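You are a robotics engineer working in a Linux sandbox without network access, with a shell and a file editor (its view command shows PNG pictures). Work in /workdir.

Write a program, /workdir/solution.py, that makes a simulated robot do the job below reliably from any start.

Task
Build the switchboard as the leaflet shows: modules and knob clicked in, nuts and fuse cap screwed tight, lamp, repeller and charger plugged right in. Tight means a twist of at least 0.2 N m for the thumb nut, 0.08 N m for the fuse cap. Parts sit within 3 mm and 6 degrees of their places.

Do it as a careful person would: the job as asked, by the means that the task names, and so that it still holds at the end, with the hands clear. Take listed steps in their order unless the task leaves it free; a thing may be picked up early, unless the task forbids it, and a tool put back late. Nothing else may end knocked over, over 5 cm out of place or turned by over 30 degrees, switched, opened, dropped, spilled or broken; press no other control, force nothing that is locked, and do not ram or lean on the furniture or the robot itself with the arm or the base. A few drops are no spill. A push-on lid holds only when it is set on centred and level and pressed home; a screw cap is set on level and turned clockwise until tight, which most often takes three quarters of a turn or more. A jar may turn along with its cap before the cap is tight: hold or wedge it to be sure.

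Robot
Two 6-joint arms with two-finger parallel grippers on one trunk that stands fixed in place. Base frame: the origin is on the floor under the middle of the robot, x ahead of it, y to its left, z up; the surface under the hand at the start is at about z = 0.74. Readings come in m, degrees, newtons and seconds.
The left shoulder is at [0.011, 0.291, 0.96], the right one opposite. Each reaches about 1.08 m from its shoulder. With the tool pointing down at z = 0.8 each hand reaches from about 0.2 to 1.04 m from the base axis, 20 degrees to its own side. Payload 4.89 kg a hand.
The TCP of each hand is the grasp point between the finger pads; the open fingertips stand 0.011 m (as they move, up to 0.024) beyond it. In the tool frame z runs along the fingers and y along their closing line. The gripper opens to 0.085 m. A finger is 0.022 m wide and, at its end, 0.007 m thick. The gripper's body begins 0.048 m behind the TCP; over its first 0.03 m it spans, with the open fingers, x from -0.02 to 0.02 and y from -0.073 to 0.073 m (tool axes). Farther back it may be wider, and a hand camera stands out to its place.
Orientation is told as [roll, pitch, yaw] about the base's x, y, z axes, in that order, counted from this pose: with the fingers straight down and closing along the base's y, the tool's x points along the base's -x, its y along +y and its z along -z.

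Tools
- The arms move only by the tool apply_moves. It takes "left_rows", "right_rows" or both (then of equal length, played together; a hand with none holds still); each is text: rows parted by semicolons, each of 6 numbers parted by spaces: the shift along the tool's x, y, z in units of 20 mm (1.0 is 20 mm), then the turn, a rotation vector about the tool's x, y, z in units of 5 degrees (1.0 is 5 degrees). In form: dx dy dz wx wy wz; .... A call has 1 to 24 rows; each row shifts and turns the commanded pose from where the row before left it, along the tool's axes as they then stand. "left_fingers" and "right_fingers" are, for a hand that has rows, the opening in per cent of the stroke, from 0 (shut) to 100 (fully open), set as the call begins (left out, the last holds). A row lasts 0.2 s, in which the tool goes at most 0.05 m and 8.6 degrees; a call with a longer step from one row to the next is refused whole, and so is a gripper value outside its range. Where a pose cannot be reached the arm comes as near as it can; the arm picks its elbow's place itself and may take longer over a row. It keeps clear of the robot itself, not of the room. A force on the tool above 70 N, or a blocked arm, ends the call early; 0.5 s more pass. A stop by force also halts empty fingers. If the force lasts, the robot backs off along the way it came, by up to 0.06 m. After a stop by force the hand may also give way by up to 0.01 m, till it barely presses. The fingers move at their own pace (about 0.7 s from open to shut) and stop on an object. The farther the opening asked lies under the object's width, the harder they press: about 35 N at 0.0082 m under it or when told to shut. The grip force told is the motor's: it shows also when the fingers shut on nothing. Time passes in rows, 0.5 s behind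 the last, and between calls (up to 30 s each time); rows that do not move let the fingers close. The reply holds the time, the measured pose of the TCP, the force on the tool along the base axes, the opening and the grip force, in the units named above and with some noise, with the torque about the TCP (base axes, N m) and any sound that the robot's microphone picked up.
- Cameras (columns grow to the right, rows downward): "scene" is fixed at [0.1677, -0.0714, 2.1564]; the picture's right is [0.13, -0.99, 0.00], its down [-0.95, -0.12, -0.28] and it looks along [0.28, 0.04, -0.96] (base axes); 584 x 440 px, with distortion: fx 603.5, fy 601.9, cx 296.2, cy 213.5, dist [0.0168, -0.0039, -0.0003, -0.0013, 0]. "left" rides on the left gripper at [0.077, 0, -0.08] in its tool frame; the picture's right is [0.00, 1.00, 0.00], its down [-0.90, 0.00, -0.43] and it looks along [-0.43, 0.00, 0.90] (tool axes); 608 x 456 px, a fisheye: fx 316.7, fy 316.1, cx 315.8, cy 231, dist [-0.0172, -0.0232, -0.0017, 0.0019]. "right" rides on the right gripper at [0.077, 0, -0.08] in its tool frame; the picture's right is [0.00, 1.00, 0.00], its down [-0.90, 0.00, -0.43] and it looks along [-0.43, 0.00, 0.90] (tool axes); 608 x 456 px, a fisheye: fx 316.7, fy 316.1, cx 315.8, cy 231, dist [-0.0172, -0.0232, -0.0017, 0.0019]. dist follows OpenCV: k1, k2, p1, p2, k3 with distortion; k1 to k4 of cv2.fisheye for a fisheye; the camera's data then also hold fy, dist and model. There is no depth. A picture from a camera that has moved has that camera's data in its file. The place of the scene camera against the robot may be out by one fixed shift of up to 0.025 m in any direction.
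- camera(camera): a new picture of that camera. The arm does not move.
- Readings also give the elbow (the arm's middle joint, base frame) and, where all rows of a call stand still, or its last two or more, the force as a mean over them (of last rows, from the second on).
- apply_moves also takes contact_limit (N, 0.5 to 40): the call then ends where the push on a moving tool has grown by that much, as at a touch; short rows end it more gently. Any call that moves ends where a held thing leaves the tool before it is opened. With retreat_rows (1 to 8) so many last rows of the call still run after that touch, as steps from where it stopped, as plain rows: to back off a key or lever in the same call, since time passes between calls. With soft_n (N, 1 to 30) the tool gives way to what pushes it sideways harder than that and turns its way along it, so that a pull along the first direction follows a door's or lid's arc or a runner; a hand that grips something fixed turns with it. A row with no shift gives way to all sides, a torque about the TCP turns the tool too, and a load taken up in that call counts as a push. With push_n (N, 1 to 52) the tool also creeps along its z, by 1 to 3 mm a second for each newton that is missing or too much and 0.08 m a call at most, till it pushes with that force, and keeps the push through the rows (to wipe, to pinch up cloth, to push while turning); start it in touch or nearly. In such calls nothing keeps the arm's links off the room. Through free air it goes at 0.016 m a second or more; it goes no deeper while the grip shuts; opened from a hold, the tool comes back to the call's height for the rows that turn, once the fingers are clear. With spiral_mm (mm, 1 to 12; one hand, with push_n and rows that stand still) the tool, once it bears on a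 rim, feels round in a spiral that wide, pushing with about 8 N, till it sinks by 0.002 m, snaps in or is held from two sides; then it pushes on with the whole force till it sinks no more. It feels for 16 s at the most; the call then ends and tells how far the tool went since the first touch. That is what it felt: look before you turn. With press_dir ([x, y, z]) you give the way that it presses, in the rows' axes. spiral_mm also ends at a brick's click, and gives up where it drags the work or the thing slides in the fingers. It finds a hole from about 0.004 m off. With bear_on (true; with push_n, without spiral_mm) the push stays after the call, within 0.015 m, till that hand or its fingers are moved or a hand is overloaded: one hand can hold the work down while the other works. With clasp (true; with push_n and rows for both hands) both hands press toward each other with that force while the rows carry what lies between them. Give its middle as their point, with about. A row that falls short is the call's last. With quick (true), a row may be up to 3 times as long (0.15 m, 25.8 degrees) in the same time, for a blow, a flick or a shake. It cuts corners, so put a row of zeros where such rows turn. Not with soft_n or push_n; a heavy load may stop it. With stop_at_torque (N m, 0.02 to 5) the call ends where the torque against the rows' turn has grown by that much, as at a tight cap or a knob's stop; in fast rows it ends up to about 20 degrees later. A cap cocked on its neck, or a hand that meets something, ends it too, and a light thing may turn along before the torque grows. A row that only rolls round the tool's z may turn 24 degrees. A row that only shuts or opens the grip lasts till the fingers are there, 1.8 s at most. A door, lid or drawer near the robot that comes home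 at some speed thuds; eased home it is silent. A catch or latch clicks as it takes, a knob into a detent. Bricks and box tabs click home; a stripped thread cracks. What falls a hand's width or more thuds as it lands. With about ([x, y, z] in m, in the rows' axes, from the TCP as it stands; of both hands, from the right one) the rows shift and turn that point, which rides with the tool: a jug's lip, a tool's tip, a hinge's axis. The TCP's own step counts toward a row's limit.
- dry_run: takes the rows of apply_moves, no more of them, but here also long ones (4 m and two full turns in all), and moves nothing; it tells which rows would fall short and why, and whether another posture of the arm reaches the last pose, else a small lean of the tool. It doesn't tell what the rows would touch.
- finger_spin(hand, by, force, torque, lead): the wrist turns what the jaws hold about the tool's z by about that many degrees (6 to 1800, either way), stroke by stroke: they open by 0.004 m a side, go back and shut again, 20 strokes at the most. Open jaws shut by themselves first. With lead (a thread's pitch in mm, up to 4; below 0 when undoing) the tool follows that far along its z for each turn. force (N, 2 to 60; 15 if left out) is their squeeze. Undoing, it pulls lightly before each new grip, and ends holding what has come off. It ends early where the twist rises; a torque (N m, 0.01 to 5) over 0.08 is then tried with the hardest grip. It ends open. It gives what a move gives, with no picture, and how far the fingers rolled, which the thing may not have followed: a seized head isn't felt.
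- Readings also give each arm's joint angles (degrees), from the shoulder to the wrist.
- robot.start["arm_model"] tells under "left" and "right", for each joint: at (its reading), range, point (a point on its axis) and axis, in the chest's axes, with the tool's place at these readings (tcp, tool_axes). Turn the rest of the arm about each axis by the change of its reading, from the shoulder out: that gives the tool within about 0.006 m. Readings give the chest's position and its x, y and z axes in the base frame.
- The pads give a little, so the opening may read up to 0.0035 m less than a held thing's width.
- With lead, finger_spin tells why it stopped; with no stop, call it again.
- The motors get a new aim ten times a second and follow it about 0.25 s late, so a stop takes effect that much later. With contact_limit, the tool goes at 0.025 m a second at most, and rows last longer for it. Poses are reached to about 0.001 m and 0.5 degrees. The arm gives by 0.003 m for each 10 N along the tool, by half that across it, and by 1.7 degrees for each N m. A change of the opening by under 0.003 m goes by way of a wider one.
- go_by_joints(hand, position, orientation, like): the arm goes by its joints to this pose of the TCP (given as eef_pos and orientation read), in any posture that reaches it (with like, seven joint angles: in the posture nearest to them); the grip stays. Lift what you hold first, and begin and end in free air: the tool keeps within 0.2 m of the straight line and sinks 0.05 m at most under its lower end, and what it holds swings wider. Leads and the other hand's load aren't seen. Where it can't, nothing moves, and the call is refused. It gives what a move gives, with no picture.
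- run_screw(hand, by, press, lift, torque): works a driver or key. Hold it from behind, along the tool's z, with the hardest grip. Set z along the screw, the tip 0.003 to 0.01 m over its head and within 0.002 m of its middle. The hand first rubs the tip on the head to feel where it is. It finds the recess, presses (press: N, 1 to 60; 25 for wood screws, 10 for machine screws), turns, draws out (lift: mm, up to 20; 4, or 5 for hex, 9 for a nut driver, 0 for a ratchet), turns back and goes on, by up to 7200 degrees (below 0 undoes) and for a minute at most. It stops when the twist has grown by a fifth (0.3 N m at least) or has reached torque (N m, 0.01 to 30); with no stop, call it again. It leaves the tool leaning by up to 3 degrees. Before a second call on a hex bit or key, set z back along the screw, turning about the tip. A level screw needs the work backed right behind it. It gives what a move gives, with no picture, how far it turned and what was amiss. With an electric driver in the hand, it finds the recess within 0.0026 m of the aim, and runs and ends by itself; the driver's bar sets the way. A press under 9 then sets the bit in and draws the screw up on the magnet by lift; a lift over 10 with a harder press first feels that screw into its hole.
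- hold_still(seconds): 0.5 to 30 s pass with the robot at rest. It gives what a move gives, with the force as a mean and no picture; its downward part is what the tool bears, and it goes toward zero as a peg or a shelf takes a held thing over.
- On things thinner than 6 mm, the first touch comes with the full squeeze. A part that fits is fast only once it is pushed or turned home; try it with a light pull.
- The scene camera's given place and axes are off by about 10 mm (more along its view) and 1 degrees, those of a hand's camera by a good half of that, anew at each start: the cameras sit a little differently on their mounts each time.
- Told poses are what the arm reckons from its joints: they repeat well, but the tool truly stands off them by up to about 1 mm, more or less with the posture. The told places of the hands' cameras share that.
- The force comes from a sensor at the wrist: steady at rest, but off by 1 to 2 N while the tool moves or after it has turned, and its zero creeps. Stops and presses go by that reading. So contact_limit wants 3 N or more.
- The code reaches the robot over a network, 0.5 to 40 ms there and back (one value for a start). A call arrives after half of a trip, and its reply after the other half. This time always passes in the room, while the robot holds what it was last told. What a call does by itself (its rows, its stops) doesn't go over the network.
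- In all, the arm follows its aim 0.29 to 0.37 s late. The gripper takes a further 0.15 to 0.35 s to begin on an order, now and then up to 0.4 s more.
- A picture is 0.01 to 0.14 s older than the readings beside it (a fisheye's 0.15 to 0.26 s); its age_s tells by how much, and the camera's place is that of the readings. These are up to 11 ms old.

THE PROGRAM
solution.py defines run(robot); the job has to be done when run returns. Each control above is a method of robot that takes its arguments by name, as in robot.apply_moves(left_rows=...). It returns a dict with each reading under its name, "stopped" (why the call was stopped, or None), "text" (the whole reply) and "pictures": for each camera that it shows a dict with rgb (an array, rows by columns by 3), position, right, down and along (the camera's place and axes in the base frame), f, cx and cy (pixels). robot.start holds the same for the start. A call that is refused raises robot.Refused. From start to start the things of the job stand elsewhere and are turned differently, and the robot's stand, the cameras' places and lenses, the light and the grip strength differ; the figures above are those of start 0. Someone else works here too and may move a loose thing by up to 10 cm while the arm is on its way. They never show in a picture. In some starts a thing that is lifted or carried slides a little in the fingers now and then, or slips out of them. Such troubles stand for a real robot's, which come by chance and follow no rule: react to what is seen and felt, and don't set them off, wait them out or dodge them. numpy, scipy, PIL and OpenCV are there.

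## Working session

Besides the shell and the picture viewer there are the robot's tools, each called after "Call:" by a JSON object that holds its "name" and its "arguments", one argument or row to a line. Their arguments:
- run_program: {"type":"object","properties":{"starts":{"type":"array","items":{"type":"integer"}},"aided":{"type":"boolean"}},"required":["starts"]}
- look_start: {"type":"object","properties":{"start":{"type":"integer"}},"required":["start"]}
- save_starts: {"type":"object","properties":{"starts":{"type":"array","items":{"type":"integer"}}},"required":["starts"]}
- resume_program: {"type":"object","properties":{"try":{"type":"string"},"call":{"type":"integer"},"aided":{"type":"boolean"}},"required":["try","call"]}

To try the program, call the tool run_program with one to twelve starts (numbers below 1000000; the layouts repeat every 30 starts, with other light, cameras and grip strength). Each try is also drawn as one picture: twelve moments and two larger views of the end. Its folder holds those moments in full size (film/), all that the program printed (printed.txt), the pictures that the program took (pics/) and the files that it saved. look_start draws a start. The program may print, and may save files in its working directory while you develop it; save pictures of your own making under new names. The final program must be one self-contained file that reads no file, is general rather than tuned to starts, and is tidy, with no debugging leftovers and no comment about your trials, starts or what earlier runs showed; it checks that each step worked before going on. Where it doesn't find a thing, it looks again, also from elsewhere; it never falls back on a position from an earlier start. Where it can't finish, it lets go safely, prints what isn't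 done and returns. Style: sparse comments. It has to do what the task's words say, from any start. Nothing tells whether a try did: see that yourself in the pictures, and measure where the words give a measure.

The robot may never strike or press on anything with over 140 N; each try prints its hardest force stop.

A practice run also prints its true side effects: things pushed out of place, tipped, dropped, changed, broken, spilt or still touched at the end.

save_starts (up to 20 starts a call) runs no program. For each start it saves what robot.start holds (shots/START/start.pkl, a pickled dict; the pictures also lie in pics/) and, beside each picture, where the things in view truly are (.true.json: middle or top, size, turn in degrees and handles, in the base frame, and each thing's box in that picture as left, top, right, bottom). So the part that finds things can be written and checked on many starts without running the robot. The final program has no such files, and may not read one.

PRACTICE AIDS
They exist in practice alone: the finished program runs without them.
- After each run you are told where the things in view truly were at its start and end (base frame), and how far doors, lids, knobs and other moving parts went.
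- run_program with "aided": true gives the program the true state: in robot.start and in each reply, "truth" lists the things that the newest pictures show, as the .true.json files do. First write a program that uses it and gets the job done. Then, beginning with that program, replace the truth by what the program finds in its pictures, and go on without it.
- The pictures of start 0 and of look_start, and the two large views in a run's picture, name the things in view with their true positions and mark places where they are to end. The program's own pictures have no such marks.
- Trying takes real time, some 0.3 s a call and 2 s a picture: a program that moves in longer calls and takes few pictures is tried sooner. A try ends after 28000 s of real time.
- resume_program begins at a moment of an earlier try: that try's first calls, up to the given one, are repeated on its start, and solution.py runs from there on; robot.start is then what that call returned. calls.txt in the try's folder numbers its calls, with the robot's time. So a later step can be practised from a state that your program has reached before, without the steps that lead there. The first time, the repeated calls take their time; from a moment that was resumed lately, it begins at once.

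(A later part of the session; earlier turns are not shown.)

```bash
cd /workdir && cat src/g_job.py; cat dev/e4.py dev/e0.py dev/harness.py dev/lib.py
```

```text
# ---------------------------------------------------------------- the job

# The squeeze (N), the twist to ask for and the least that will do (N m).
TIGHTEN = {NUT: (40, 0.32, 0.23), CAP: (22, 0.16, 0.11)}
TOUCH, FEEL, HOME = 4, 8, 24  # N


def begun(thing, place):
    """Whether a thing already stands in its seat, however deep."""
    turned = gap(thing.pose, place)[1] if thing.kind.period else thing.tilt
    return norm((thing.pose - place)[:2, 3]) < 2.5 * MM and turned < 8


class Job(Lookout):
    def __init__(self, robot):
        super().__init__(robot)
        self.done = {}

    def grip(self, arm, thing, plan, views):
        grasp, before = plan.grasp, thing.pose
        self.go(arm, up(before @ grasp.pose, 35), grasp.width + 2 * plan.slack)
        view, others = arm.look(), self.bench.but(thing)
        last = refine(copy.copy(thing), [view], others, (8, 5, 3), (3, 3, 0.5, 1, 1, 5))
        if last.support + max(last.likeness, 0) / 3 < 0.33 or norm(last.centre - thing.centre) > 4 * MM:
            raise Trouble(f'the {thing.kind.name} has moved')
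        refine(thing, views + [view] * 2, others, (5, 3))
        thing.square_up()
        if gap(before, thing.pose)[1] > 8:
            thing.pose = shift(*thing.centre - apply(before, thing.shape.centre)) @ before
        T = thing.pose @ grasp.pose
        arm.settle(up(T, 28))
        arm.move(T, contact_limit=6)
        if gap(arm.tool, T)[0] > 3 * MM:
            raise Trouble('something is in the way of the fingers')
        arm.fingers(0)
        if abs(arm.width - grasp.width) > 4:
            raise Trouble(f'the fingers missed the {thing.kind.name}')
        off = inverse(arm.tool) @ T
        arm.held, arm.hold = thing, pose(rotation(rotvec(off) * EY), off[:3, 3] * (1, 0, 1)) @ inverse(grasp.pose)
        arm.taken_from = thing.pose

    def let_go(self, arm, slack):
        arm.held = None
        arm.fingers(arm.width + 2 * slack)
        arm.rest()
        arm.lift(55)

    def set_down(self, arm, place, slack):
        thing = arm.held
        arm.lift(30)
        self.go(arm, up(place, 15) @ inverse(arm.hold))
        arm.move(up(arm.aim, -22), 0.003, contact_limit=3.5)
        thing.pose = arm.tool @ arm.hold
        self.let_go(arm, slack)

    def check_hold(self, arm, view):
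        """Measures how the part lies in the fingers: as it was taken, sunk a little, or slid any way."""
        thing, start = arm.held, arm.tool @ arm.hold
        firm = fit(thing.shape, start, [view], (0.4, 0.3, 0.1, 0.05, 0.1, 0.1), (8, 5, 3), axes=arm.tool)
        sunk = fit(thing.shape, start, [view], (0.1, 0.1, 5, 0.1, 0.1, 0.1), (14, 8, 5, 3))
        slid = fit(thing.shape, start, [view], (5, 0.3, 5, 0.05, 8, 0.1), (24, 14, 8, 5, 3), axes=arm.tool)
        (thing.pose, support), _ = max((firm, 0), (sunk, 0.025), (slid, 0.1), key=lambda f: f[0][1] - f[1])
        arm.hold = inverse(arm.tool) @ thing.pose
        if support < 0.3 and thing.kind is not FUSE:
            raise Trouble(f'the {thing.kind.name} lies askew in the fingers')

    def take_aim(self, arm, step, seat):
        """Holds the part over its seat and looks at both. Gives the pose where it belongs."""
        bench, host = self.bench, self.bench.the(step.host)
        arm.lift(30)
        self.go(arm, up(bench.the(BOX).pose @ seat, step.entry + 12) @ inverse(arm.hold))
        view = arm.look()
        self.check_hold(arm, view)
        self.sight_box([view], arm.held)
        local = inverse(host.seat) @ seat
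        mouth = host.shape.near(up(local, step.entry)[:3, 3], step.kind.shape.radius + 0.02)
        seen, _ = fit(mouth, host.pose, [view], (0.5, 0.5, 0.05, 0.01, 0.01, 0.1), (4, 3), bench.but(host))
        play = ((seen - host.pose) @ local)[:2, 3].clip(-0.7 * MM, 0.7 * MM)
        return shift(*play) @ host.pose @ local

    def insert(self, arm, step, place):
        """Lowers the part and feels it into its seat. Tells whether it has entered."""
        def height():
            return 0 if arm.clicked else (arm.tool @ arm.hold - place)[2, 3] / MM

        arm.settle(up(place, step.entry + 5) @ inverse(arm.hold))
        arm.move(up(arm.aim, -step.entry - 9), 0.003, contact_limit=TOUCH)
        if height() > min(step.entry / 2, 6):
            arm.press(FEEL, spiral_mm=4)
        return height() < (4 if step.kind.large else step.entry - 2)

    def bring_in(self, arm, step, seat):
        thing = arm.held
        for _ in range(3):
            place = self.take_aim(arm, step, seat)
            if not self.bench.ways(arm, up(place, 2) @ inverse(arm.hold), round(arm.width), [1], self.bench.but(thing), -MM):
                raise Trouble(f'the {thing.kind.name} has slid too far in the fingers')
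            if self.insert(arm, step, place):
                return
        raise Trouble(f'the {thing.kind.name} does not go in')

    def tighten(self, arm, kind, place):
        """Runs a part down its thread and tightens it. Tells whether it took the twist."""
        def spin(by, force, torque):
            stopped = arm.read(self.robot.finger_spin(hand=arm.name, by=by, force=force, torque=torque, lead=1))['stopped']
            arm.aim = arm.tool.copy()
            arm.move(tool_at((*arm.tool[:2, 3], level), split_lean(arm.tool)[1]))
            slipped = re.search(r'about ([\d.]+) N m', stopped or '')
            return float(slipped[1]) if slipped else torque * ('torque asked' in (stopped or ''))

        arm.held = None
        squeeze, ample, least = TIGHTEN[kind]
        level = up(place @ grasps(kind, True)[0].pose, 2)[2, 3]
        for _ in range(5):
            if spin(800, 15, 0.08) and any(spin(45, squeeze, torque) >= least for torque in (ample, least)):
                return True
        return False

    def make_fast(self, arm, kind, place):
        """Pushes or screws home a part that has entered its seat. Tells whether that felt right."""
        if kind in TIGHTEN:
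            return self.tighten(arm, kind, place)
        if kind.large:
            arm.press(FEEL)
        elif kind is not FUSE:
            arm.press(HOME)
            if not arm.clicked:
                arm.press(HOME + 8)
        return True

    def sits(self, thing, views):
        """Whether the views show a thing right down in its seat."""
        seen = refine(copy.copy(thing), views, self.bench.but(thing), (12, 8, 5, 3), (0.05, 0.05, 1, 1, 1, 1))
        off = (seen.centre - thing.centre) / MM
        return seen.support > 0.3 and off[2] < 2.2 and norm(off) < 4 and seen.tilt < 5

    def fit_in(self, arm, step, plan):
        thing, case = arm.held, self.bench.the(BOX)
        seat = min(step.kind.alike(seat_of(step)), key=lambda T: gap(case.pose @ T, plan.place)[1])
        arm.clicked = False
        if not begun(thing, case.pose @ seat):
            self.bring_in(arm, step, seat)
            if step.kind in TIGHTEN:
                arm.press(FEEL)
                arm.press(5, turn_by=min(120, 165 - arm.roll))
                arm.rest()
        fast = self.make_fast(arm, step.kind, case.pose @ seat)
        thing.pose = case.pose @ seat
        self.let_go(arm, plan.leaving_slack if arm.held else 0)
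        view = arm.look()
        self.sight_box([view], thing)
        thing.pose = case.pose @ seat
        if not (self.sits(thing, [view]) and fast):
            raise Trouble(f'the {thing.kind.name} is not fast in its seat')
        thing.seat, self.done[step] = seat, thing

    def attempt(self, arm, step):
        bench = self.bench
        if self.box_in_doubt:
            self.find_box(arm)
        thing, views = self.locate(arm, step.kind)
        places = step.kind.alike(bench.the(BOX).pose @ seat_of(step))
        if any(begun(thing, place) for place in places):
            places = [thing.pose]
        if plan := bench.plan(arm, thing, places, True):
            self.grip(arm, thing, plan, views)
            self.fit_in(arm, step, plan)
        elif plan := not step.kind.large and bench.detour(arm, thing, places):
            self.grip(arm, thing, plan, views)
            self.set_down(arm, plan.place, plan.leaving_slack)
        else:
            bench.things.append(bench.things.pop(bench.things.index(thing)))
            raise Trouble(f'the {step.kind.name} cannot be taken')

    def recover(self, arm):
        """Gets the hand clear, and sets down what it still holds."""
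        with contextlib.suppress(Trouble):
            if arm.held:
                self.set_down(arm, *self.bench.refuge(arm))
                return
        if arm.held:
            with contextlib.suppress(Trouble):
                arm.move(up(arm.tool, -150), 0.004, contact_limit=TOUCH)
                arm.held.pose = arm.tool @ arm.hold
        if arm.lost:
            self.bench.things.remove(arm.lost)
            self.doubts += [arm.tool[:3, 3], arm.taken_from[:3, 3]]
            arm.lost = None
        self.let_go(arm, 3)

    def carry_out(self, arm, step):
        trouble = f'the {step.kind.name} cannot be brought upright'
        for _ in range(8):
            try:
                self.attempt(arm, step)
            except (Trouble, self.robot.Refused) as error:
                trouble = error
                self.recover(arm)
            if step in self.done:
                return
        raise Trouble(trouble)

    def build(self):
        self.survey()
        for arm, steps in itertools.groupby(STEPS, lambda s: self.left if s.kind.large else self.right):
            for step in steps:
                if step not in self.done:
                    self.carry_out(arm, step)
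            self.park(arm)


def run(robot):
    job = Job(robot)
    try:
        job.build()
    except (Trouble, robot.Refused) as trouble:
        print(f'Stopped: {trouble}')
        for arm in (job.left, job.right):
            with contextlib.suppress(Trouble, robot.Refused):
                job.park(arm)
    left_over = [step.kind.name for step in STEPS if step not in job.done]
    print('Not fitted: ' + ', '.join(left_over) if left_over else 'The switchboard is built.')
def main(j):
    rng=np.random.default_rng(0);j.park(j.left);out=[]
    for arm,N in((j.right,450),(j.left,100)):
        j.go(arm,tool_at((.6,.5*arm.base[1],.95)))
        n=0
        while n<N:
            s=np.sign(arm.base[1])
            T=tool_at((rng.uniform(.25,.95),s*rng.uniform(-.25,.62),rng.uniform(.77,1.0)),rng.uniform(0,360),rng.uniform(-70,70) if s<0 else rng.uniform(-25,25))
            p=arm.posture(T)
            if not p or abs(p[0])>162:continue
            r=norm(p[1][2,:3]-arm.base)
            if .3<r<.75 and rng.random()<.7:continue
            path=[arm.drawn_in(q) for q in arm.sweep(arm.aim,T)]
            if not all(arm.posture(q) for q in path):continue
            poses=[arm.aim]+path[::-2][::-1];steps=[inverse(a)@b for a,b in zip(poses,poses[1:])]
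            rows=';'.join(' '.join(f'{v:.6f}' for v in np.r_[q[:3,3]/.02,np.degrees(rotvec(q))/5]) for q in steps)
            o=j.robot.r.dry_run(**{arm.name+'_rows':rows});out.append((arm.name,T,o['text']));n+=1
        j.park(arm)
    _pk.dump(out,open('dry.pkl','wb'));print(j.robot.start['arm_model']['right']['range'])

import pickle as _pk, time as _time, base64 as _b64, traceback as _tb
np.set_printoptions(precision=2,suppress=True,linewidth=170)
STATE=None
#STATE
KN={k.name:k for k in list(globals().values()) if isinstance(k,Kind)}
PICS=[];CHK={};LOGF=open('log.txt','w')
def six(T):return np.r_[T[:3,3]*1e3,Rotation.from_matrix(T[:3,:3]).as_euler('xyz',degrees=True)]
class Spy:
    place=None
    def __init__(s,r):
        s.r=r;s.n=STATE['n'] if STATE else 0;s.start=STATE['start'] if STATE else r.start;s.truth=None;s.loud=False;s.Refused=r.Refused
    def __getattr__(s,name):
        def f(**k):
            o=getattr(s.r,name)(**k);s.n+=1
            if o.get('truth'):s.truth=o['truth']
            h=k.get('hand') or ('left' if 'left_rows' in k else 'right')
            if name!='camera':
                extra=[l for l in o['text'].split('\n') if l.strip() and not l.startswith(('clock','left_','right_','chest','stops so'))]
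                line=f"{s.n} t{o['clock']:.0f} {h[0]} {name if name!='apply_moves' else ''} { {a:(b.count(';')+1 if 'rows' in a else np.round(b,2).tolist()) for a,b in k.items() if a!='hand'} } p{np.array(o[h+'_eef_pos'])*1e3} o{o[h+'_orientation']} F{o[h+'_force']} M{o[h+'_torque']} w{o[h+'_grip_width']*1e3:.1f} g{o[h+'_finger_force']} {extra or ''}"
            else:line=f'{s.n} camera {k} pic {len(PICS)}'
            print(line,file=LOGF,flush=True)
            if s.loud:print(line)
            return o
        return f
_look=Arm.look
def _l(arm):
    v=_look(arm);p=dict(v.picture);p.update(arm=arm.name,width=arm.width,call=arm.robot.n,mount=arm.mount,white=arm.white,truth=arm.robot.truth,
      things=[(t.kind.name,arm.tool@arm.hold if t is arm.held else t.pose.copy()) for t in JOB.bench.things],held=JOB.bench.things.index(arm.held) if arm.held else None);v.number=len(PICS);PICS.append(p);return v
Arm.look=_l
def checkpoint(name):
    j=JOB;st={k:v for k,v in j.robot.start.items() if k not in('truth',)};st['pictures']={c:{k:v for k,v in p.items() if k!='rgb'} for c,p in st['pictures'].items()}
    CHK[name]=dict(n=j.robot.n,start=st,things=[(t.kind.name,{k:copy.deepcopy(v) for k,v in vars(t).items() if k not in('kind','shape')}) for t in j.bench.things],lim=(j.bench.low,j.bench.high),done={STEPS.index(s):j.bench.things.index(t) for s,t in j.done.items()},
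        arms={a.name:({k:copy.deepcopy(v) for k,v in vars(a).items() if k not in('robot','held','reply','lost')},j.bench.things.index(a.held) if a.held else None) for a in(j.left,j.right)})
    print('CHK',name,j.robot.n,file=LOGF,flush=True)
def begin(robot):
    global JOB,SPY
    SPY=Spy(robot);JOB=j=Job(SPY)
    if STATE:
        for n,d in STATE['things']:t=Thing(KN[n],d['pose']);vars(t).update(d);j.bench.things.append(t)
        j.bench.low,j.bench.high=STATE['lim'];j.done={STEPS[s]:j.bench.things[t] for s,t in STATE['done'].items()}
        for a in(j.left,j.right):d,h=STATE['arms'][a.name];vars(a).update(d);a.held=None if h is None else j.bench.things[h]
    return j
def note(*a):print('#',*a,file=LOGF,flush=True)
def f1(v):return ' '.join('%.1f'%x for x in v)
def wrapm(C,name,after=None,before=None):
    f=getattr(C,name)
    def g(*a,**k):
        if before:before(*a,**k)
        t0=_time.process_time();r=f(*a,**k)
        if after:after(r,*a,**k)
        if _time.process_time()-t0>20 and name in('plan','detour','review'):note('slow',name,round(_time.process_time()-t0))
        return r
    setattr(C,name,g)
import sys as _sys
_fit=fit
def fit(shape,start,views,*a,**k):
    T,s=_fit(shape,start,views,*a,**k);c=_sys._getframe(1).f_code.co_name
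    if c in('check_hold','sight_box','take_aim','calibrate'):
        ax=k.get('axes');ax=start if ax is None else pose(ax[:3,:3],start[:3,3]);note(' fit',c,[v.number for v in views],f1(six(inverse(ax)@T@inverse(start)@ax)),'s%.2f'%s)
    return T,s
_refine=refine
def refine(t,views,*a,**k):
    P=t.pose;_refine(t,views,*a,**k);c=_sys._getframe(1).f_code.co_name
    if c in('study','grip','sits'):note(' refine',c,t.kind.name,[v.number for v in views],f1(six(inverse(P)@t.pose)),'s%.2f l%.2f'%(t.support,t.likeness))
    return t
EVENTS=[]
def event(s):EVENTS.append(f'{SPY.n}:{s}');note('EVENT',s)
def _plan(p,*a):note(' plan',p and ('cost %.2f lean %.0f w%s slack %s/%s'%(p.cost,angle(p.grasp.pose[:3,2],-EZ),p.grasp.width,p.slack,p.leaving_slack),f1(six(p.grasp.pose)),f1(six(p.place))))
wrapm(Bench,'plan',_plan)
wrapm(Bench,'detour',lambda r,b,arm,t,p:event('detour '+t.kind.name+' FAILS'*(not r)))
wrapm(Job,'attempt',before=lambda j,arm,s:(note('STEP',STEPS.index(s),s.kind.name),checkpoint(f's{STEPS.index(s)}') if f's{STEPS.index(s)}' not in CHK else 0))
wrapm(Job,'recover',before=lambda j,arm:event('TROUBLE '+str(_sys.exc_info()[1])[:110]))
wrapm(Job,'insert',lambda r,j,arm,s,p:(note(' insert',r,'clicked'*arm.clicked,f1(six(inverse(p)@arm.tool@arm.hold))),r or event('no entry '+s.kind.name)),lambda j,arm,s,p:setattr(SPY,'place',(arm,p)))
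_co=Job.attempt
def _att(j,arm,s,N=collections.Counter()):
    N[s]+=1
    if len(EVENTS)>2 and len({e.split(':')[1] for e in EVENTS[-3:]})==1 and 'TROUBLE' in EVENTS[-1]:raise RuntimeError('same trouble thrice')
    return _co(j,arm,s)
Job.attempt=_att
import warnings;warnings.simplefilter('ignore',UserWarning)
wrapm(Job,'let_go',before=lambda *a:setattr(SPY,'place',None))
wrapm(Job,'sits',lambda r,j,t,*a:r or event('does not sit '+t.kind.name))
wrapm(Lookout,'review',lambda r,j,arm,p:event('review %s -> %d things'%(f1(p*1e3),len(j.bench.things))))
wrapm(Lookout,'study',lambda r,j,arm,t:note(' study',t.kind.name,f1(six(t.pose))) if r else event('gone '+t.kind.name))
wrapm(Lookout,'survey',lambda r,j:[note(t.kind.name,f1(six(t.pose))) for t in j.bench.things])
wrapm(Arm,'read',lambda r,arm,*a:SPY.place and arm is SPY.place[0] and note('   at',f1(six(inverse(SPY.place[1])@arm.tool@arm.hold))))
_run=run
def main(j):
    global Job
    if STATE:j.survey=lambda:None
    J=Job;Job=lambda r:j
    try:_run(j.robot)
    finally:Job=J
def run(robot):
    t0=_time.time();j=begin(robot)
    try:main(j)
    except Exception:print(_tb.format_exc()[-900:] if 'thrice' not in _tb.format_exc()[-40:] else 'thrice')
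    checkpoint('end');print('calls',SPY.n,'pics',len(PICS),'real %.0f cpu %.0f'%(_time.time()-t0,_time.process_time()),'; '.join(EVENTS)[:700])
    _pk.dump(CHK,open('chk.pkl','wb'))
    for p in PICS:p['rgb']=cv2.imencode('.png',p['rgb'])[1]
    _pk.dump(PICS,open('pics.pkl','wb'))
import os;os.environ.setdefault('OMP_NUM_THREADS','1');os.environ.setdefault('OPENBLAS_NUM_THREADS','1')
import glob,pickle,sys,time
sys.path.insert(0,'/workdir/dev')
for _f in sorted(glob.glob('/workdir/src/*.py')):exec(compile(open(_f).read(),_f,'exec'))
from mont import mont
from sv import survey as load_survey
cv2.setNumThreads(1)
np.set_printoptions(precision=2,suppress=True,linewidth=170)
class FakeArm:
    def __init__(s,name,mount=None):s.name=name;s.mount=MOUNT.copy() if mount is None else mount.copy();s.white=np.array([120.,125,105])
def mkview(p,arm):
    u,_,v=np.linalg.svd(np.array([p['right'],p['down'],p['along']]).T)
    arm.tool=pose(u@v,p['position'])@inverse(MOUNT);arm.width=p.get('width',85.3);w=View(p,arm);w.tag=p.get('tag');return w
def load(n,cal=True):
    s=load_survey(n);A={k:FakeArm(k) for k in('left','right')}
    if cal:
        c=pickle.load(open('/workdir/dev/cal.pkl','rb'))[n]
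        for k in A:A[k].mount,A[k].white=c[k]
    return [mkview(p,A[p['arm']]) for p in s['pics']],A,s['truth']
def gam(i,g=0.7):return (255*(i/255.)**g).astype(np.uint8)
def draw(v,sh,T,n=400,pad=1.2,dots=True):
    idx,ac,col=sh.outline(apply(inverse(T),v.eye));uv=v.project(apply(T,sh.edges[idx,:3]))
    m=(uv.min(0)+uv.max(0))/2;s=n/((uv.max(0)-uv.min(0)).max()*pad+6)
    A=np.array([[s,0,n/2-s*m[0]],[0,s,n/2-s*m[1]]]);im=gam(cv2.warpAffine(v.rgb[...,::-1].copy(),A,(n,n),flags=cv2.INTER_CUBIC))
    for p in uv if dots else []:cv2.circle(im,tuple(int(v) for v in np.round(16*(A@[*p,1]))),10,(255,0,255),-1,cv2.LINE_AA,4)
    return im
def at(x,y,z,yaw):return shift(x,y,z)@turn(EZ,yaw)
def six(T):return np.r_[T[:3,3]*1e3,Rotation.from_matrix(T[:3,:3]).as_euler('xyz',degrees=True)]
def pmap(f,xs):
    import multiprocessing as mp
    with mp.get_context('fork').Pool(2) as p:return p.map(f,xs,1)
import functools as _ft;print=_ft.partial(print,flush=True)
def ortho(v,c,w,h,res,grid=0):
    u,t=np.meshgrid((np.arange(w)-w/2)*res,(np.arange(h)-h/2)*res)
    uv=v.project(np.array(c)+u[...,None]*-EY-t[...,None]*EX);im=gam((sample(v.rgb,uv)*(.3+.7*sample(v.free,uv)[...,None]))[...,::-1].astype(np.uint8)).copy()
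    if grid:
        for x in np.arange(0,1.3,grid):
            r=int(round(h/2-(x-c[0])/res))
            if 0<=r<h:im[r,::5]=(255,255,0);cv2.putText(im,'%.0f'%(x*1e3),(0,r),0,.4,(0,0,255))
        for y in np.arange(-1,1,grid):
            r=int(round(w/2-(y-c[1])/res))
            if 0<=r<w:im[::5,r]=(255,255,0);cv2.putText(im,'%.0f'%(y*1e3),(r-14,h-3),0,.35,(0,0,255))
    return im
def room(tr):
    return [np.array(t['centre']) for t in tr if t['name']=='fuse module'][0]*[1,1,0]-[.603,-.243,0]
PAL=np.array([(90,110,90),(30,60,100),(255,255,255),(170,220,240),(0,0,0),(160,130,130),(0,0,255),(0,200,0),(255,0,0),(255,220,100),(0,255,255),(0,170,200),(0,120,255),(255,0,255)],np.uint8)
def classes(v):
    w=v.votes(v.image);c=w[...,:ANY].argmax(-1);c[w[...,:ANY].max(-1)<.2]=ANY;return PAL[c]
KN={k.name:k for k in list(globals().values()) if isinstance(k,Kind)}
def found(n):return [Thing(KN[a],T) for a,T in pickle.load(open('/workdir/dev/found.pkl','rb'))[n]]
def state(run,name='end'):
    S=pickle.load(open(f'/workdir/runs/{run}/chk.pkl','rb'))[name]
    class Rb:start=S['start']
    j=Job(Rb)
    for n,d in S['things']:t=Thing(KN[n],d['pose']);vars(t).update(d);j.bench.things.append(t)
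    j.bench.low,j.bench.high=S['lim']
    for a in(j.left,j.right):d,h=S['arms'][a.name];vars(a).update(d);a.held=None if h is None else j.bench.things[h]
    return j
```

```bash
cd /workdir && cat src/c_vision.py src/cc_find.py
```

```text
# ---------------------------------------------------------------- pictures

# Each colour from shade to glare, against the bench: log R/G, log B/G, log brightness, spreads of the first two.
TONES = {
    BENCH: [(0, -.07, -1, .014, .03), (0, -.02, -.35, .009, .016), (0, 0, .15, .008, .012)],
    WOOD: [(.37, -.5, -1.45, .05, .08), (.31, -.38, -.6, .035, .06), (.29, -.3, -.35, .035, .06),
           (.19, -.08, -.15, .03, .04)],
    WHITE: [(.11, -.15, -.8, .045, .06), (.07, -.02, -.2, .022, .035), (.055, .045, .4, .015, .022),
            (.02, .06, .6, .03, .05)],
    CREAM: [(.125, -.21, -.9, .03, .045), (.11, -.13, -.3, .02, .03), (.08, -.04, .45, .013, .022)],
    DARK: [(.28, -.42, -1.95, .06, .09), (.1, -.15, -1.85, .07, .08), (.03, -.03, -1.45, .04, .05),
           (.04, .01, -.9, .022, .03), (.05, .05, -.1, .013, .02)],
    GREY: [(.18, -.28, -1.4, .07, .09), (.035, 0, -.9, .022, .035), (.025, .055, -.2, .01, .016)],
    RED: [(1.15, -.6, -1.5, .16, .15), (1.2, -.17, -.65, .15, .07), (.6, 0, -.15, .09, .04), (.25, .05, .3, .05, .03)],
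    GREEN: [(-.55, -.85, -1.6, .13, .12), (-.66, -.58, -.7, .08, .08), (-.25, -.2, -.1, .06, .06)],
    BLUE: [(-.4, .3, -1.6, .16, .17), (-.55, .62, -.75, .12, .09), (-.3, .5, -.45, .08, .07), (-.08, .26, 0, .05, .06)],
    SKY: [(-.31, .15, -1, .05, .07), (-.31, .29, .15, .025, .03)],
    YELLOW: [(.22, -1.25, -1, .04, .17), (.19, -1.05, 0, .022, .11), (.13, -.55, .3, .025, .12)],
    BRASS: [(.48, -1.8, -1.2, .13, .35), (.31, -1.2, -.6, .035, .25), (.28, -.95, .2, .035, .13),
            (.05, -.55, .45, .05, .15), (.02, -.12, .62, .03, .07)],
    ORANGE: [(.68, -2.3, -.4, .05, .3), (.65, -.9, -.2, .05, .2), (.55, -.8, -.9, .06, .15), (.35, -.35, .3, .07, .1)],
}


@functools.cache
def colour_table():
    """For each tint and brightness, how much (-1 to 1) it speaks for each colour."""
    u, v, light = np.meshgrid(0.06 * np.sinh((np.arange(96) - 46) / 12), 0.08 * np.sinh((np.arange(96) - 54) / 12),
                              np.arange(32) / 10 - 2.4, indexing='ij', sparse=True)
    density = np.zeros((ANY + 1, 96, 96, 32))
    for colour, knots in TONES.items():
        line = np.concatenate([np.linspace(a, b, 12) for a, b in zip(knots, knots[1:])])
        for u0, v0, light0, du, dv in line:
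            density[colour] += (np.exp(-0.5 * ((u - u0) / du) ** 2) / du * np.exp(-0.5 * ((v - v0) / dv) ** 2) / dv
                                * np.exp(-0.5 * ((light - light0) / 0.2) ** 2) / len(line))
    ground = density[BENCH] + density[WOOD]
    things = density.sum(0) - ground
    against = np.array([density[WOOD] + things, density[BENCH] + things] + [ground + 0.03 * things] * (ANY - 1))
    table = (density - against) / (density + against + 0.3)
    table[ANY] = -0.3 * table[:2].max(0)
    table[WOOD] = np.maximum(table[WOOD], -0.5 - 0.5 * table[BENCH])
    table[DARK] = np.maximum(table[DARK], np.minimum(np.clip(-2 * (light + 0.95), -1, 0.6),
                                                     0.2 - table[[RED, GREEN, BLUE, BRASS]].max(0)))
    return np.moveaxis(table, 0, -1).astype(np.float32)


def sample(image, uv):
    return cv2.remap(image, uv.astype(np.float32), None, cv2.INTER_LINEAR)


class View:
    """A picture from a hand camera."""

    def __init__(self, picture, arm):
        self.arm, self.tool, self.opening = arm, arm.tool.copy(), round(arm.width)
        self.picture, self.rgb = picture, picture['rgb']
        self.focal = np.array([picture['f'], picture['fy']])
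        self.middle = np.array([picture['cx'], picture['cy']])
        self.lens = np.r_[picture['dist'][::-1], 1]
        self.image = cv2.GaussianBlur(self.rgb.astype(np.float32), (0, 0), 0.7)
        self.place()

    def place(self):
        """Takes up the camera's mount, and marks the pixels that neither the lens's rim nor the hand hides."""
        self.pose = self.tool @ self.arm.mount
        self.eye = self.pose[:3, 3]
        free = np.zeros(self.rgb.shape[:2], np.uint8)
        cv2.circle(free, tuple(self.middle.astype(int)), int(self.focal[0]), 1, -1)
        for solid in gripper(self.opening).solids[:-3]:
            free &= ~self.cover(apply(self.tool, solid.edges[:, :3]))
        self.free = cv2.erode(free, np.ones((7, 7), np.uint8), borderValue=0).astype(np.float32)

    def project(self, points):
        q = (points - self.eye) @ self.pose[:3, :3]
        r = np.hypot(q[..., 0], q[..., 1]) + 1e-12
        theta = np.minimum(np.arctan2(r, q[..., 2]), 1.5)
        return q[..., :2] * (theta * np.polyval(self.lens, theta * theta) / r)[..., None] * self.focal + self.middle

    def cover(self, points):
        """The pixels that the hull of some points covers."""
        area = np.zeros(self.rgb.shape[:2], np.uint8)
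        points = points[(points - self.eye) @ self.pose[:3, 2] > 0]
        if len(points):
            cv2.fillConvexPoly(area, cv2.convexHull(self.project(points).round().astype(np.int32)), 1)
        return area

    def rays(self, uv):
        q = (uv - self.middle) / self.focal
        r = theta = norm(q) + 1e-12
        for _ in range(5):
            theta = r / np.polyval(self.lens, theta * theta)
        return np.concatenate([q * (np.sin(theta) / r)[..., None], np.cos(theta)[..., None]], -1) @ self.pose[:3, :3].T

    def votes(self, rgb):
        """How much pixels speak for each colour."""
        level = rgb / self.arm.white.astype(np.float32) + 0.03
        u = np.arcsinh(np.log(level[..., 0] / level[..., 1]) / 0.06) * 12 + 46.5
        v = np.arcsinh(np.log(level[..., 2] / level[..., 1]) / 0.08) * 12 + 54.5
        light = np.log(level.mean(-1)) * 10 + 24.5
        votes = colour_table()[u.clip(0, 95).astype(int), v.clip(0, 95).astype(int), light.clip(0, 31).astype(int)]
        for colour in (WHITE, CREAM, BRASS):
            votes[(rgb[..., 0] > 245) & (rgb[..., 1] > 190), colour] = 0.8
        return votes

    def agreement(self, profile, colours):
        """How well the colours on the two sides of each step suit those of the shape."""
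        votes = self.votes(profile)
        rows = np.arange(len(colours))
        result = 1.0
        for side, own, other in ((votes[:, :-10], *colours.T), (votes[:, 10:], *colours.T[::-1])):
            known = ((own != NOTHING) & (own != ANY))[:, None]
            outside = ((own == NOTHING) & (other != ANY))[:, None]
            result = result * (1 + 0.8 * known * np.minimum(side[rows, :, own], 0)
                               - 0.4 * outside * np.maximum(side[rows, :, other], 0))
        return result


def first_depth(things, eye, rays):
    """How far each ray from eye goes before it meets one of the things."""
    depth = np.full(len(rays), np.inf)
    for thing in things:
        shape, T, to = thing.shape, thing.pose, thing.centre - eye
        near = np.flatnonzero(to @ to - (rays @ to) ** 2 < shape.radius ** 2)
        if len(near):
            depth[near] = np.minimum(depth[near], shape.cast(apply(inverse(T), eye), rays[near] @ T[:3, :3])[0])
    return depth


class Edges:
    """The steps in colour that a view shows across the outline of a shape."""

    def __init__(self, view, shape, T, reach, others):
        index, across, colours = shape.outline(apply(inverse(T), view.eye))
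        points = apply(T, shape.edges[index, :3])
        uv = view.project(points)
        seen = first_depth(others, view.eye, unit(points - view.eye)) > norm(points - view.eye) - 1.5 * MM
        if len(index):
            seen &= sample(view.free, uv[None])[0] > 0.9
        self.count = seen.sum()
        if not self.count:
            return
        index, across, colours, self.points, self.uv = index[seen], across[seen], colours[seen], points[seen], uv[seen]
        slope = np.stack([view.project(self.points + 1e-5 * e) - self.uv for e in np.eye(3)], -1) / 1e-5
        along = np.einsum('nij,nj->ni', slope, shape.edges[index, 3:6] @ T[:3, :3].T)
        self.length = norm(along) * shape.edges[index, 13]
        along = unit(along)
        normal = along[:, ::-1] * (-1, 1)
        normal *= np.sign(np.einsum('ni,nij,nj->n', normal, slope, across @ T[:3, :3].T))[:, None]
        self.slope = np.einsum('ni,nij->nj', normal, slope)
        self.index, self.normal = index, normal

        steps = np.arange(-reach - 2.5, reach + 2.6, 0.5)
        line = self.uv[:, None] + steps[:, None] * normal[:, None]
        profile = sum(sample(view.image, line + k * along[:, None]) for k in (-1.2, 0, 1.2)) / 3
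        change = norm(profile[:, 5:-3] - profile[:, 3:-5])
        before, here, after = change[:, :-2], change[:, 1:-1], change[:, 2:]
        floor = 2.0 + 0.025 * profile[:, 5:-5].mean(-1)
        strength = (here >= before) * (here > after) * here ** 2 / (here ** 2 + floor ** 2) * (here > 0.6 * floor)
        strength *= sample(view.free, line[:, 5:-5]) * view.agreement(profile, colours)
        offset = steps[5:-5] + 0.25 * (before - after) / np.minimum(before - 2 * here + after, -1e-6)
        best = np.argsort(-strength, 1)[:, :5]
        self.strength = np.take_along_axis(strength, best, 1)
        self.offset = np.take_along_axis(offset, best, 1) * (self.strength > 0)


def fit(shape, start, views, spread, reaches=(8, 4, 3), others=(), axes=None, mount=False):
    """Draws a shape's outline onto the edges in the views.

    spread tells how far the start may be off (mm and degrees, along axes). With mount, the camera's
    turn about the TCP is fitted too. Gives the pose and the share of the outline that lies on edges.
    """
    T = start.copy()
    frame = np.kron(np.eye(2), np.eye(3) if axes is None else axes[:3, :3])
    scale = np.r_[np.array(spread[:3]) * MM, np.radians(spread[3:])]
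    rest = [0.01 if mount else 1e-8] * 3 + [0.4 * MM if len(views) > 1 else 1e-8] * (3 * len(views))
    prior = np.diag(1 / np.r_[scale, rest] ** 2)
    prior[:6, :6] = frame @ prior[:6, :6] @ frame.T
    total, support = np.zeros(len(prior)), 0.0
    for reach in reaches:
        centre = apply(T, shape.centre)
        found, rows = [], []
        for i, view in enumerate(views):
            sway = slice(9 + 3 * i, 12 + 3 * i)
            e = Edges(view, shape, shift(*total[sway]) @ T, reach, others)
            if e.count:
                J = np.zeros((e.count, len(prior)))
                J[:, :3] = J[:, sway] = e.slope
                J[:, 3:6] = np.cross(e.points - centre, e.slope)
                J[:, 6:9] = -np.cross(e.points - view.tool[:3, 3], e.slope) @ view.tool[:3, :3]
                found.append(e)
                rows.append(J)
        if sum(e.count for e in found) < 8:
            return T, 0.0
        J = np.concatenate(rows)
        offset, strength, length = (np.concatenate([getattr(e, name) for e in found])
                                    for name in ('offset', 'strength', 'length'))
        x = np.zeros(len(prior))
        for blur in np.geomspace(reach / 2, max(0.6, reach / 8), 10):
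            pull = strength * np.exp(-0.5 * ((offset - (J @ x)[:, None]) / blur) ** 2)
            hold = pull.sum(1) + 1e-9
            weight = hold / (hold + 0.25) * length / (2 * blur ** 2)
            x = np.linalg.solve(J.T @ (J * weight[:, None]) + prior,
                                J.T @ (weight * (pull * offset).sum(1) / hold) - prior @ total)
        total += x
        T = shift(*x[:3]) @ about(centre, pose(rotation(x[3:6]))) @ T
        close = strength * np.exp(-0.5 * (offset - (J @ x)[:, None]) ** 2)
        support = length @ close.max(1) / length.sum()
        if mount:
            views[0].arm.mount = pose(rotation(x[6:9])) @ views[0].arm.mount
            for view in views:
                view.place()
    return T, support


def find_fingers(views):
    """Shifts the camera's mount till the open fingers stand where the mean of the views shows them."""
    arm = views[0].arm
    mean = copy.copy(views[0])
    mean.image = np.mean([view.image for view in views], 0)
    mean.free = np.ones_like(mean.free)
    solids = gripper(STROKE).solids
    pads = Shape([Solid(s.corners / MM, ANY, crease=80) for s in solids[:2]])
    index, across, colours = gripper(STROKE).outline(arm.mount[:3, 3])
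    rim = (colours.min(1) == NOTHING) & (gripper(STROKE).owner[index] < 2)
    points = gripper(STROKE).edges[index[rim], :3]
    outward = across[rim] * np.where(colours[rim, 1:] == NOTHING, 1.2, -1.2) * MM
    shifts = np.array(list(itertools.product(np.arange(-24, 25, 1.5) * MM, repeat=3)))[::2]
    light = np.minimum(mean.image.mean(-1), 0.7 * np.median(mean.image))
    inside, outside = (sample(light, mean.project(apply(mean.tool, points + s * outward + shifts[:, None])))
                       for s in SIDES)
    T = mean.tool @ shift(*shifts[(outside - inside).sum(1).argmax()])
    T, _ = fit(pads, T, [mean], (3, 3, 3, 1e-3, 1e-3, 1e-3), (6, 4, 3, 3), [Thing(Kind('hand', DARK, solids[2:]), T)])
    arm.mount = inverse(T) @ mean.tool @ arm.mount
    for view in views:
        view.place()


def bench_colour(views):
    """The commonest dull colour at the height of the bench."""
    spots = np.stack(np.meshgrid(np.arange(0.3, 0.9, 0.005), np.arange(-0.5, 0.4, 0.005), BENCH_Z), -1)[:, :, 0]
    pixels = []
    for view in views:
        uv = view.project(spots)
        pixels.append(sample(cv2.blur(view.image, (5, 5)), uv)[sample(view.free, uv) > 0.9] + 1)
    pixels = np.concatenate(pixels)
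    tint = np.log(pixels[:, ::2] / pixels[:, 1:2])
    bins = np.arange(-0.35, 0.2, 0.01)
    counts = ndimage.gaussian_filter(np.histogram2d(*tint.T, (bins, bins))[0], 1)
    peak = bins[list(np.unravel_index(counts.argmax(), counts.shape))] + 0.005
    alike = norm(tint - peak) < 0.03
    return np.insert(np.exp(tint[alike].mean(0)), 1, 1) * np.median(pixels[alike, 1])


# ---------------------------------------------------------------- finding things

def plane(xs, ys, z):
    return np.stack(np.broadcast_arrays(np.asarray(xs)[:, None], ys, z), -1)


def beyond_tray(things, points):
    """How far points lie outside the tray's outline; below 0 inside it."""
    return min(((np.abs(apply(inverse(t.pose), points)) - t.shape.solids[0].high)[..., :2].max(-1)
                for t in things if t.kind is TRAY), default=np.ones(np.shape(points)[:-1]))


def on_ground(things, points, floor=0.0):
    """Points set down on the bench or the tray, or on a floor so high above the bench."""
    points = np.array(points)
    points[..., 2] = BENCH_Z + np.maximum(floor, TRAY_THICK * MM * (beyond_tray(things, points) < 0))
    return points


def best_views(views, point, count):
    """The views that show a point from near by and from high enough."""
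    ring = point + 0.015 * np.array([EX, -EX, EY, -EY])
    merits = [(sample(v.free, v.project(ring)[None]).mean() - 0.4) * (unit(v.eye - point)[2] - 0.4) ** 0.5
              / norm(v.eye - point) if unit(v.eye - point)[2] > 0.5 else 0 for v in views]
    return [views[i] for i in np.argsort(merits)[::-1][:count] if merits[i] > 0]


def unexplained(view, things):
    """The pixels of a view that none of the things accounts for."""
    taken = np.zeros(view.free.shape, np.uint8)
    for thing in things:
        for solid in thing.shape.solids * (thing.kind is not TRAY):
            rows, columns = np.nonzero(view.cover(apply(thing.pose, solid.edges[:, :3])))
            if thing.kind is LEAFLET:
                same = np.isfinite(first_depth([thing], view.eye, view.rays(np.c_[columns, rows])))
            else:
                same = view.votes(view.image[rows, columns])[:, solid.colour] > -0.5
            taken[rows[same], columns[same]] = 1
    return view.free * (1 - cv2.dilate(taken, np.ones((3, 3), np.uint8)))


def likely_spots(kinds, views, masks, xs, ys, floor, count):
    """Where the views show most of these kinds' colours."""
    kind = min(kinds, key=lambda k: k.shape.radius)
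    colours = list({c for k in kinds for c in k.skin_colours} - {WOOD, WHITE, DARK, ANY} | {kind.colour})
    size = kind.shape.radius * (0.45 if kind.large else 0.25) / (xs[1] - xs[0])
    spots = plane(xs, ys, BENCH_Z + floor + 0.004 + min(0.03, 0.8 * kind.shape.corners[:, 2].max()))
    total, weight = 0.0, 0.02
    for view in views:
        uv = view.project(spots)
        share = unit(view.eye - spots)[..., 2] ** 6
        total += share * sample(masks[view], uv) * view.votes(sample(view.image, uv))[..., colours].max(-1).clip(0)
        weight += share * sample(view.free, uv)
    level = ndimage.gaussian_filter(total / weight, size)
    peaks = (level == ndimage.maximum_filter(level, int(3 * size) + 2)) & (level > (0.06 if kind.large else 0.15))
    return spots[peaks][np.argsort(-level[peaks])[:count]]


def match(kind, poses, views, masks, spot, span):
    """Slides each pose of a kind about a spot on the ground. Gives its best sum of votes (mm2) and place."""
    steps = int(span / kind.cell)
    points = np.einsum('oij,pj->opi', poses[:, :3, :3], kind.skin, optimize=True) + poses[:, None, :3, 3]
    origin = spot - EZ * points[0, :, 2].min()
    middle = origin[2]
    points = (points + origin).astype(np.float32)
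    colours = np.unique(kind.skin_colours)
    scores = 0.0
    for view in views:
        eye = view.eye.astype(np.float32)
        scale = np.float32(middle - eye[2]) / np.minimum(points[..., 2] - eye[2], 0.55 * (middle - eye[2]))
        cells = np.rint((eye[:2] - spot[:2] + (points[..., :2] - eye[:2]) * scale[..., None]) / kind.cell).astype(int)
        half = min(np.abs(cells).max(), 40)
        size = 2 * half + 1
        cells = cells.clip(-half, half) + half
        nearest = np.zeros(len(poses) * size * size, int)
        np.maximum.at(nearest, ((np.arange(len(poses))[:, None] * size + cells[..., 0]) * size + cells[..., 1]).ravel(),
                      ((scale * 1e5).astype(int) * 16 + kind.skin_colours).ravel())
        stencils = (nearest.reshape(len(poses), 1, -1) % 16 == colours[:, None]).astype(np.float32)
        line = np.arange(-half - steps, half + steps + 1) * kind.cell
        uv = view.project(plane(spot[0] + line, spot[1] + line, middle))
        votes = view.votes(sample(view.image, uv))[..., colours] * sample(masks[view], uv)[..., None]
        windows = np.lib.stride_tricks.sliding_window_view(votes, (size, size), (0, 1))
        scores += stencils.reshape(len(poses), -1) @ windows.reshape((2 * steps + 1) ** 2, -1).T
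    places = (np.array(np.divmod(scores.argmax(1), 2 * steps + 1)).T - steps) * kind.cell
    return [(score * (kind.cell / MM) ** 2 / len(views), shift(*place) @ shift(*origin) @ T)
            for score, place, T in zip(scores.max(1), places, poses)]


def judge(thing, views, others):
    """The sum (mm2 a view) and the mean of the votes for a thing's colours where it should show."""
    if thing.kind is FUSE:
        axis = apply(thing.pose, np.outer(np.arange(2, 25, 2), EZ) * MM)[None]
        speck, free = np.concatenate([[sample(m, v.project(axis))[0] for m in specks(v, others)] for v in views], 1)
        return speck @ free, speck @ free / (free.sum() + 1)
    total = area = 0.0
    for view in views:
        reach = norm(thing.centre - view.eye)
        uv = view.project(apply(thing.pose, thing.kind.skin))
        low, high = uv.min(0).clip(0, view.free.shape[::-1]), uv.max(0).clip(0, view.free.shape[::-1])
        pitch = max(1.0, np.sqrt(np.prod(high - low) / (12000 if thing.kind.large else 2500)))
        uv = plane(*(np.arange(a, b + pitch, pitch) for a, b in zip(low, high)), 0)[..., :2]
        free = sample(view.free, uv) > 0.9
        rays, votes = view.rays(uv[free]), view.votes(sample(view.image, uv)[free])
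        depth, which, _ = thing.shape.cast(apply(inverse(thing.pose), view.eye), rays @ thing.pose[:3, :3])
        hit = np.flatnonzero(which >= 0)
        hit = hit[first_depth([t for t in others if t.kind is not TRAY], view.eye, rays[hit]) > depth[hit] + MM]
        colours = np.full(free.shape, NOTHING)
        colours[free] = thing.shape.colours[which]
        mixed = ndimage.maximum_filter(colours, 3) > ndimage.minimum_filter(colours, 3, mode='constant', cval=NOTHING)
        sizes = np.where(mixed[free][hit], 0.3, 1) * (pitch * reach / view.focal[0] / MM) ** 2
        total += votes[hit, colours[free][hit]] @ sizes
        area += sizes.sum()
    return total / len(views), total / (area + 20)


def refine(thing, views, others, reaches=(8, 5, 3), spread=(4, 4, 3, 6, 6, 8)):
    """Fits a thing to the views, and notes how well it does."""
    thing.pose, thing.support = fit(thing.shape, thing.pose, views, spread, reaches, others)
    total, thing.likeness = judge(thing, views, others)
    thing.merit = total * (0.2 + thing.support)
    return thing


def plausible(thing):
    return min(thing.likeness, thing.support) > 0.35 and thing.likeness + thing.support > 1.05


def tell_from_twin(thing, views, others):
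    """Turns a thing round if its few telling marks speak for that."""
    def edges(T):
        found = [e for view in views if (e := Edges(view, thing.shape, T, 3, others)).count]
        return sum(e.length @ ((e.strength * np.exp(-0.25 * e.offset ** 2)).max(1) - 0.3) for e in found)

    def dark_mouth(T):
        rim, total = thing.shape.solids[-1].corners, 0.0
        for view in views:
            facing = T[:3, 2] @ unit(T[:3, 3] - view.eye)
            uv = view.project(apply(T, [0.6 * rim, rim + 1.3 * MM * unit(rim)]))
            if facing > 0.2 and sample(view.free, uv).min() > 0.9:
                inner, outer = sample(view.image, uv).mean(-1) + 3
                total += facing * (np.log(np.percentile(outer, 30) / np.percentile(inner, 20)) - 0.22)
        return total

    if thing.kind.twin is not None:
        thing.pose = max(thing.pose, thing.pose @ thing.kind.twin, key=dark_mouth if thing.kind in (KNOB, CAP) else edges)


def guesses(kinds, views, masks, others, spot, span, floor):
    """The things of these kinds that might be near a spot, the likeliest first."""
    large = kinds[0].large
    views = best_views(views, spot, 5 if large else 4)
    if not views:
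        return []
    spot = on_ground(others, spot, floor)
    rough = []
    for kind in kinds:
        for poses in kind.rests:
            found = sorted(match(kind, poses, views, masks, spot, span), key=lambda f: -f[0])
            other = [f for f in found if abs(wrap(gap(f[1], found[0][1])[1], 180 if len(poses) < 24 else 360)) > 50]
            rough += [(score, Thing(kind, T)) for score, T in found[:1] + other[:1]]
    rough.sort(key=lambda r: -r[0])
    style = ((20, 12, 6, 3), (10, 10, 8, 4, 4, 4)) if large else ()
    fine = [refine(thing, views, others, *style) for score, thing in rough[:7] if score > 0.7 * rough[0][0] > 0]
    return sorted(fine, key=lambda t: -t.merit)


def find(kinds, views, others, low, high, floor=0.0):
    """Looks all over the views for one thing of each listed kind."""
    def lines(pitch):
        return [np.arange(a + 0.01, b - 0.01, pitch) for a, b in zip(low, high)]

    wanted, found = list(kinds), []
    for colour in (CREAM, GREY, WOOD, RED, GREEN, YELLOW, BRASS, WHITE, BLUE, DARK):
        tried = []
        while group := list(dict.fromkeys(k for k in wanted if k.colour == colour)):
            masks = {view: unexplained(view, others + found) for view in views}
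            count = sum(k.colour == colour for k in wanted) + 4
            pitch, span = (0.008, 0.1) if group[0].large else (0.004, 0.025)
            spots = [s for s in likely_spots(group, views, masks, *lines(pitch), floor, count)
                     if all(norm(s - t) > 0.006 for t in tried)]
            tried += spots
            things = [t for spot in spots for t in guesses(group, views, masks, others + found, spot, span, floor)]
            before = len(found)
            for thing in sorted(filter(plausible, things), key=lambda t: -t.merit):
                inside = min(np.r_[thing.centre[:2] - low, high - thing.centre[:2]]) > 0.015
                if thing.kind in wanted and inside and not any(overlap(thing, t) for t in others + found):
                    wanted.remove(thing.kind)
                    found.append(thing)
            if len(found) == before:
                break
    if FUSE in wanted:
        found += find_fuse(views, others + found, *lines(0.0015), floor)[:1]
    return found


def overlap(a, b):
    return b.kind is not TRAY and (b.shape.distance(apply(inverse(b.pose) @ a.pose, a.kind.skin)) < 0).mean() > 0.1


def specks(view, things):
    """How much each pixel is grey and unlike all round it, and which pixels no known thing covers."""
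    level = np.log(view.image / view.arm.white.astype(np.float32) + 0.03)
    light, warmth = level.mean(-1), cv2.GaussianBlur(level[..., 0] - level[..., 1], (0, 0), 1)
    looks = np.array([light / 0.1, warmth / 0.02])
    radius = 0.014 * view.focal[0] / (view.eye[2] - BENCH_Z)
    ring = [np.roll(looks, (round(radius * np.cos(a)), round(radius * np.sin(a))), (1, 2)) - looks
            for a in np.arange(24) * np.pi / 12]
    contrast = np.inf
    for a, b in zip(ring, ring[1:] + ring[:1]):
        share = np.clip((a * (a - b)).sum(0) / (((a - b) ** 2).sum(0) + 1e-6), 0, 1)
        contrast = np.minimum(contrast, ((a + share * (b - a)) ** 2).sum(0))
    grey = (np.abs(warmth - 0.08) < 0.17) & (light > -1.2)
    uv = plane(*(np.arange(0.5, size, 2) for size in light.shape), 0)[..., 1::-1]
    rays = view.rays(uv.reshape(-1, 2))
    height = view.eye[2] + rays[:, 2] * np.minimum(first_depth(things, view.eye, rays), 9)
    covered = cv2.resize((height > BENCH_Z + 10 * MM).reshape(uv.shape[:2]).astype(np.uint8), light.shape[::-1])
    return contrast / (contrast + 1) * grey, view.free * (1 - cv2.dilate(covered, np.ones((5, 5), np.uint8)))


def find_fuse(views, others, xs, ys, floor):
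    """The places where the specks of all views line up as a standing or lying fuse, the likeliest first."""
    maps = [specks(view, [t for t in others if not (floor and t.seat is not None)]) for view in views]
    feet = on_ground(others, plane(xs, ys, 0), floor)

    def layer(height):
        total = weight = 0.0
        for view, (speck, free) in zip(views, maps):
            uv = view.project(feet + height * MM * EZ)
            share = sample(free, uv) * unit(view.eye - feet)[..., 2].clip(0.45, 0.8) ** 4
            total, weight = total + share * sample(speck, uv), weight + share
        level = (total / (weight + 0.4)).astype(np.float32)
        return level - cv2.GaussianBlur(level, (0, 0), 8 * MM / (xs[1] - xs[0]))

    layers = [layer(height) for height in (3, 10, 17, 24)]
    poses, scores = [np.eye(4)], [np.mean(layers, 0)]
    for yaw in range(0, 180, 15):
        poses.append(shift(z=3 * MM) @ turn(EZ, yaw) @ turn(EY, 90) @ shift(*-FUSE.shape.centre))
        along = [ndimage.shift(layers[0], poses[-1][:2, 2] * step * MM / (xs[1] - xs[0]), order=1)
                 for step in (-19, 19, -10, -5, 0, 5, 10)]
        scores.append(np.mean(along[2:], 0) - np.mean(along[:2], 0).clip(0))
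    best = np.max(scores, 0)
    peaks = np.argwhere((best == ndimage.maximum_filter(best, 15)) & (best > 0.15))
    found = []
    for i, j in sorted(peaks, key=lambda p: -best[tuple(p)])[:12]:
        fuse = Thing(FUSE, shift(*feet[i, j]) @ poses[np.argmax([s[i, j] for s in scores])])
        room = min(t.shape.distance(apply(inverse(t.pose), fuse.centre)) for t in others if t.kind is not TRAY)
        if room > 0:
            fuse.pose, fuse.support = fit(fuse.shape, fuse.pose, best_views(views, fuse.centre, 4),
                                          (2, 2, 1, 1, 1, 5), (4, 3), others)
            fuse.merit = best[i, j] * min(fuse.support, 0.75) ** 2 * min(1, 0.5 + room / 0.04)
            found.append(fuse)
    return sorted(found, key=lambda t: -t.merit)


def seen_votes(views, points, colour):
    """The mean vote of the views for a colour at each point, and whether any of them shows it."""
    total = weight = 0.0
    for view in views:
        uv = view.project(points)
        share = sample(view.free, uv) * unit(view.eye - points)[..., 2] ** 2
        total, weight = total + share * view.votes(sample(view.image, uv))[..., colour], weight + share
    return total / (weight + 0.02), weight > 0.1


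def find_leaflet(views, others):
    """Slides the leaflet's white margin over the bench."""
    foot = [(-72, y, 10) for y in np.linspace(-205, 205, 16)]
    margin = foot + [(-75 + 0.577 * z, s * 206, z + 6) for z in (15, 35, 55, 75) for s in SIDES]
    around = [(-88, y, 0) for _, y, _ in foot] + [(x, s * 222, 0) for x in (-75, -70, -65) for s in SIDES]
    spots = plane(np.arange(0.6, 1.15, 0.004), np.arange(-0.4, 0.4, 0.005), BENCH_Z).reshape(-1, 1, 3)
    score = sum(seen_votes(views, spots + np.array(points) * MM, colour)[0].sum(1)
                for points, colour in ((margin, WHITE), (around, BENCH)))
    leaflet = Thing(LEAFLET, shift(*spots[score.argmax(), 0]))
    return refine(leaflet, views, others, (12, 6, 3), (10, 10, 0.3, 0.1, 0.1, 3))


def bench_ends(views, low, high):
    """Draws in the limits of the bench to where the views show it to end in the dark."""
    lines = [np.arange(a - 0.03, b + 0.03, 0.003) for a, b in zip(low, high)]
    dark, seen = seen_votes(views, plane(*lines, BENCH_Z), DARK)
    low, high = low.copy(), high.copy()
    for axis, line in enumerate(lines):
        beyond = line[((dark > 0) & seen).sum(1 - axis) > 0.6 * seen.sum(1 - axis) + 10]
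        low[axis] = beyond[beyond < line.mean()].max(initial=low[axis])
        high[axis] = beyond[beyond > line.mean()].min(initial=high[axis])
    return low, high
```

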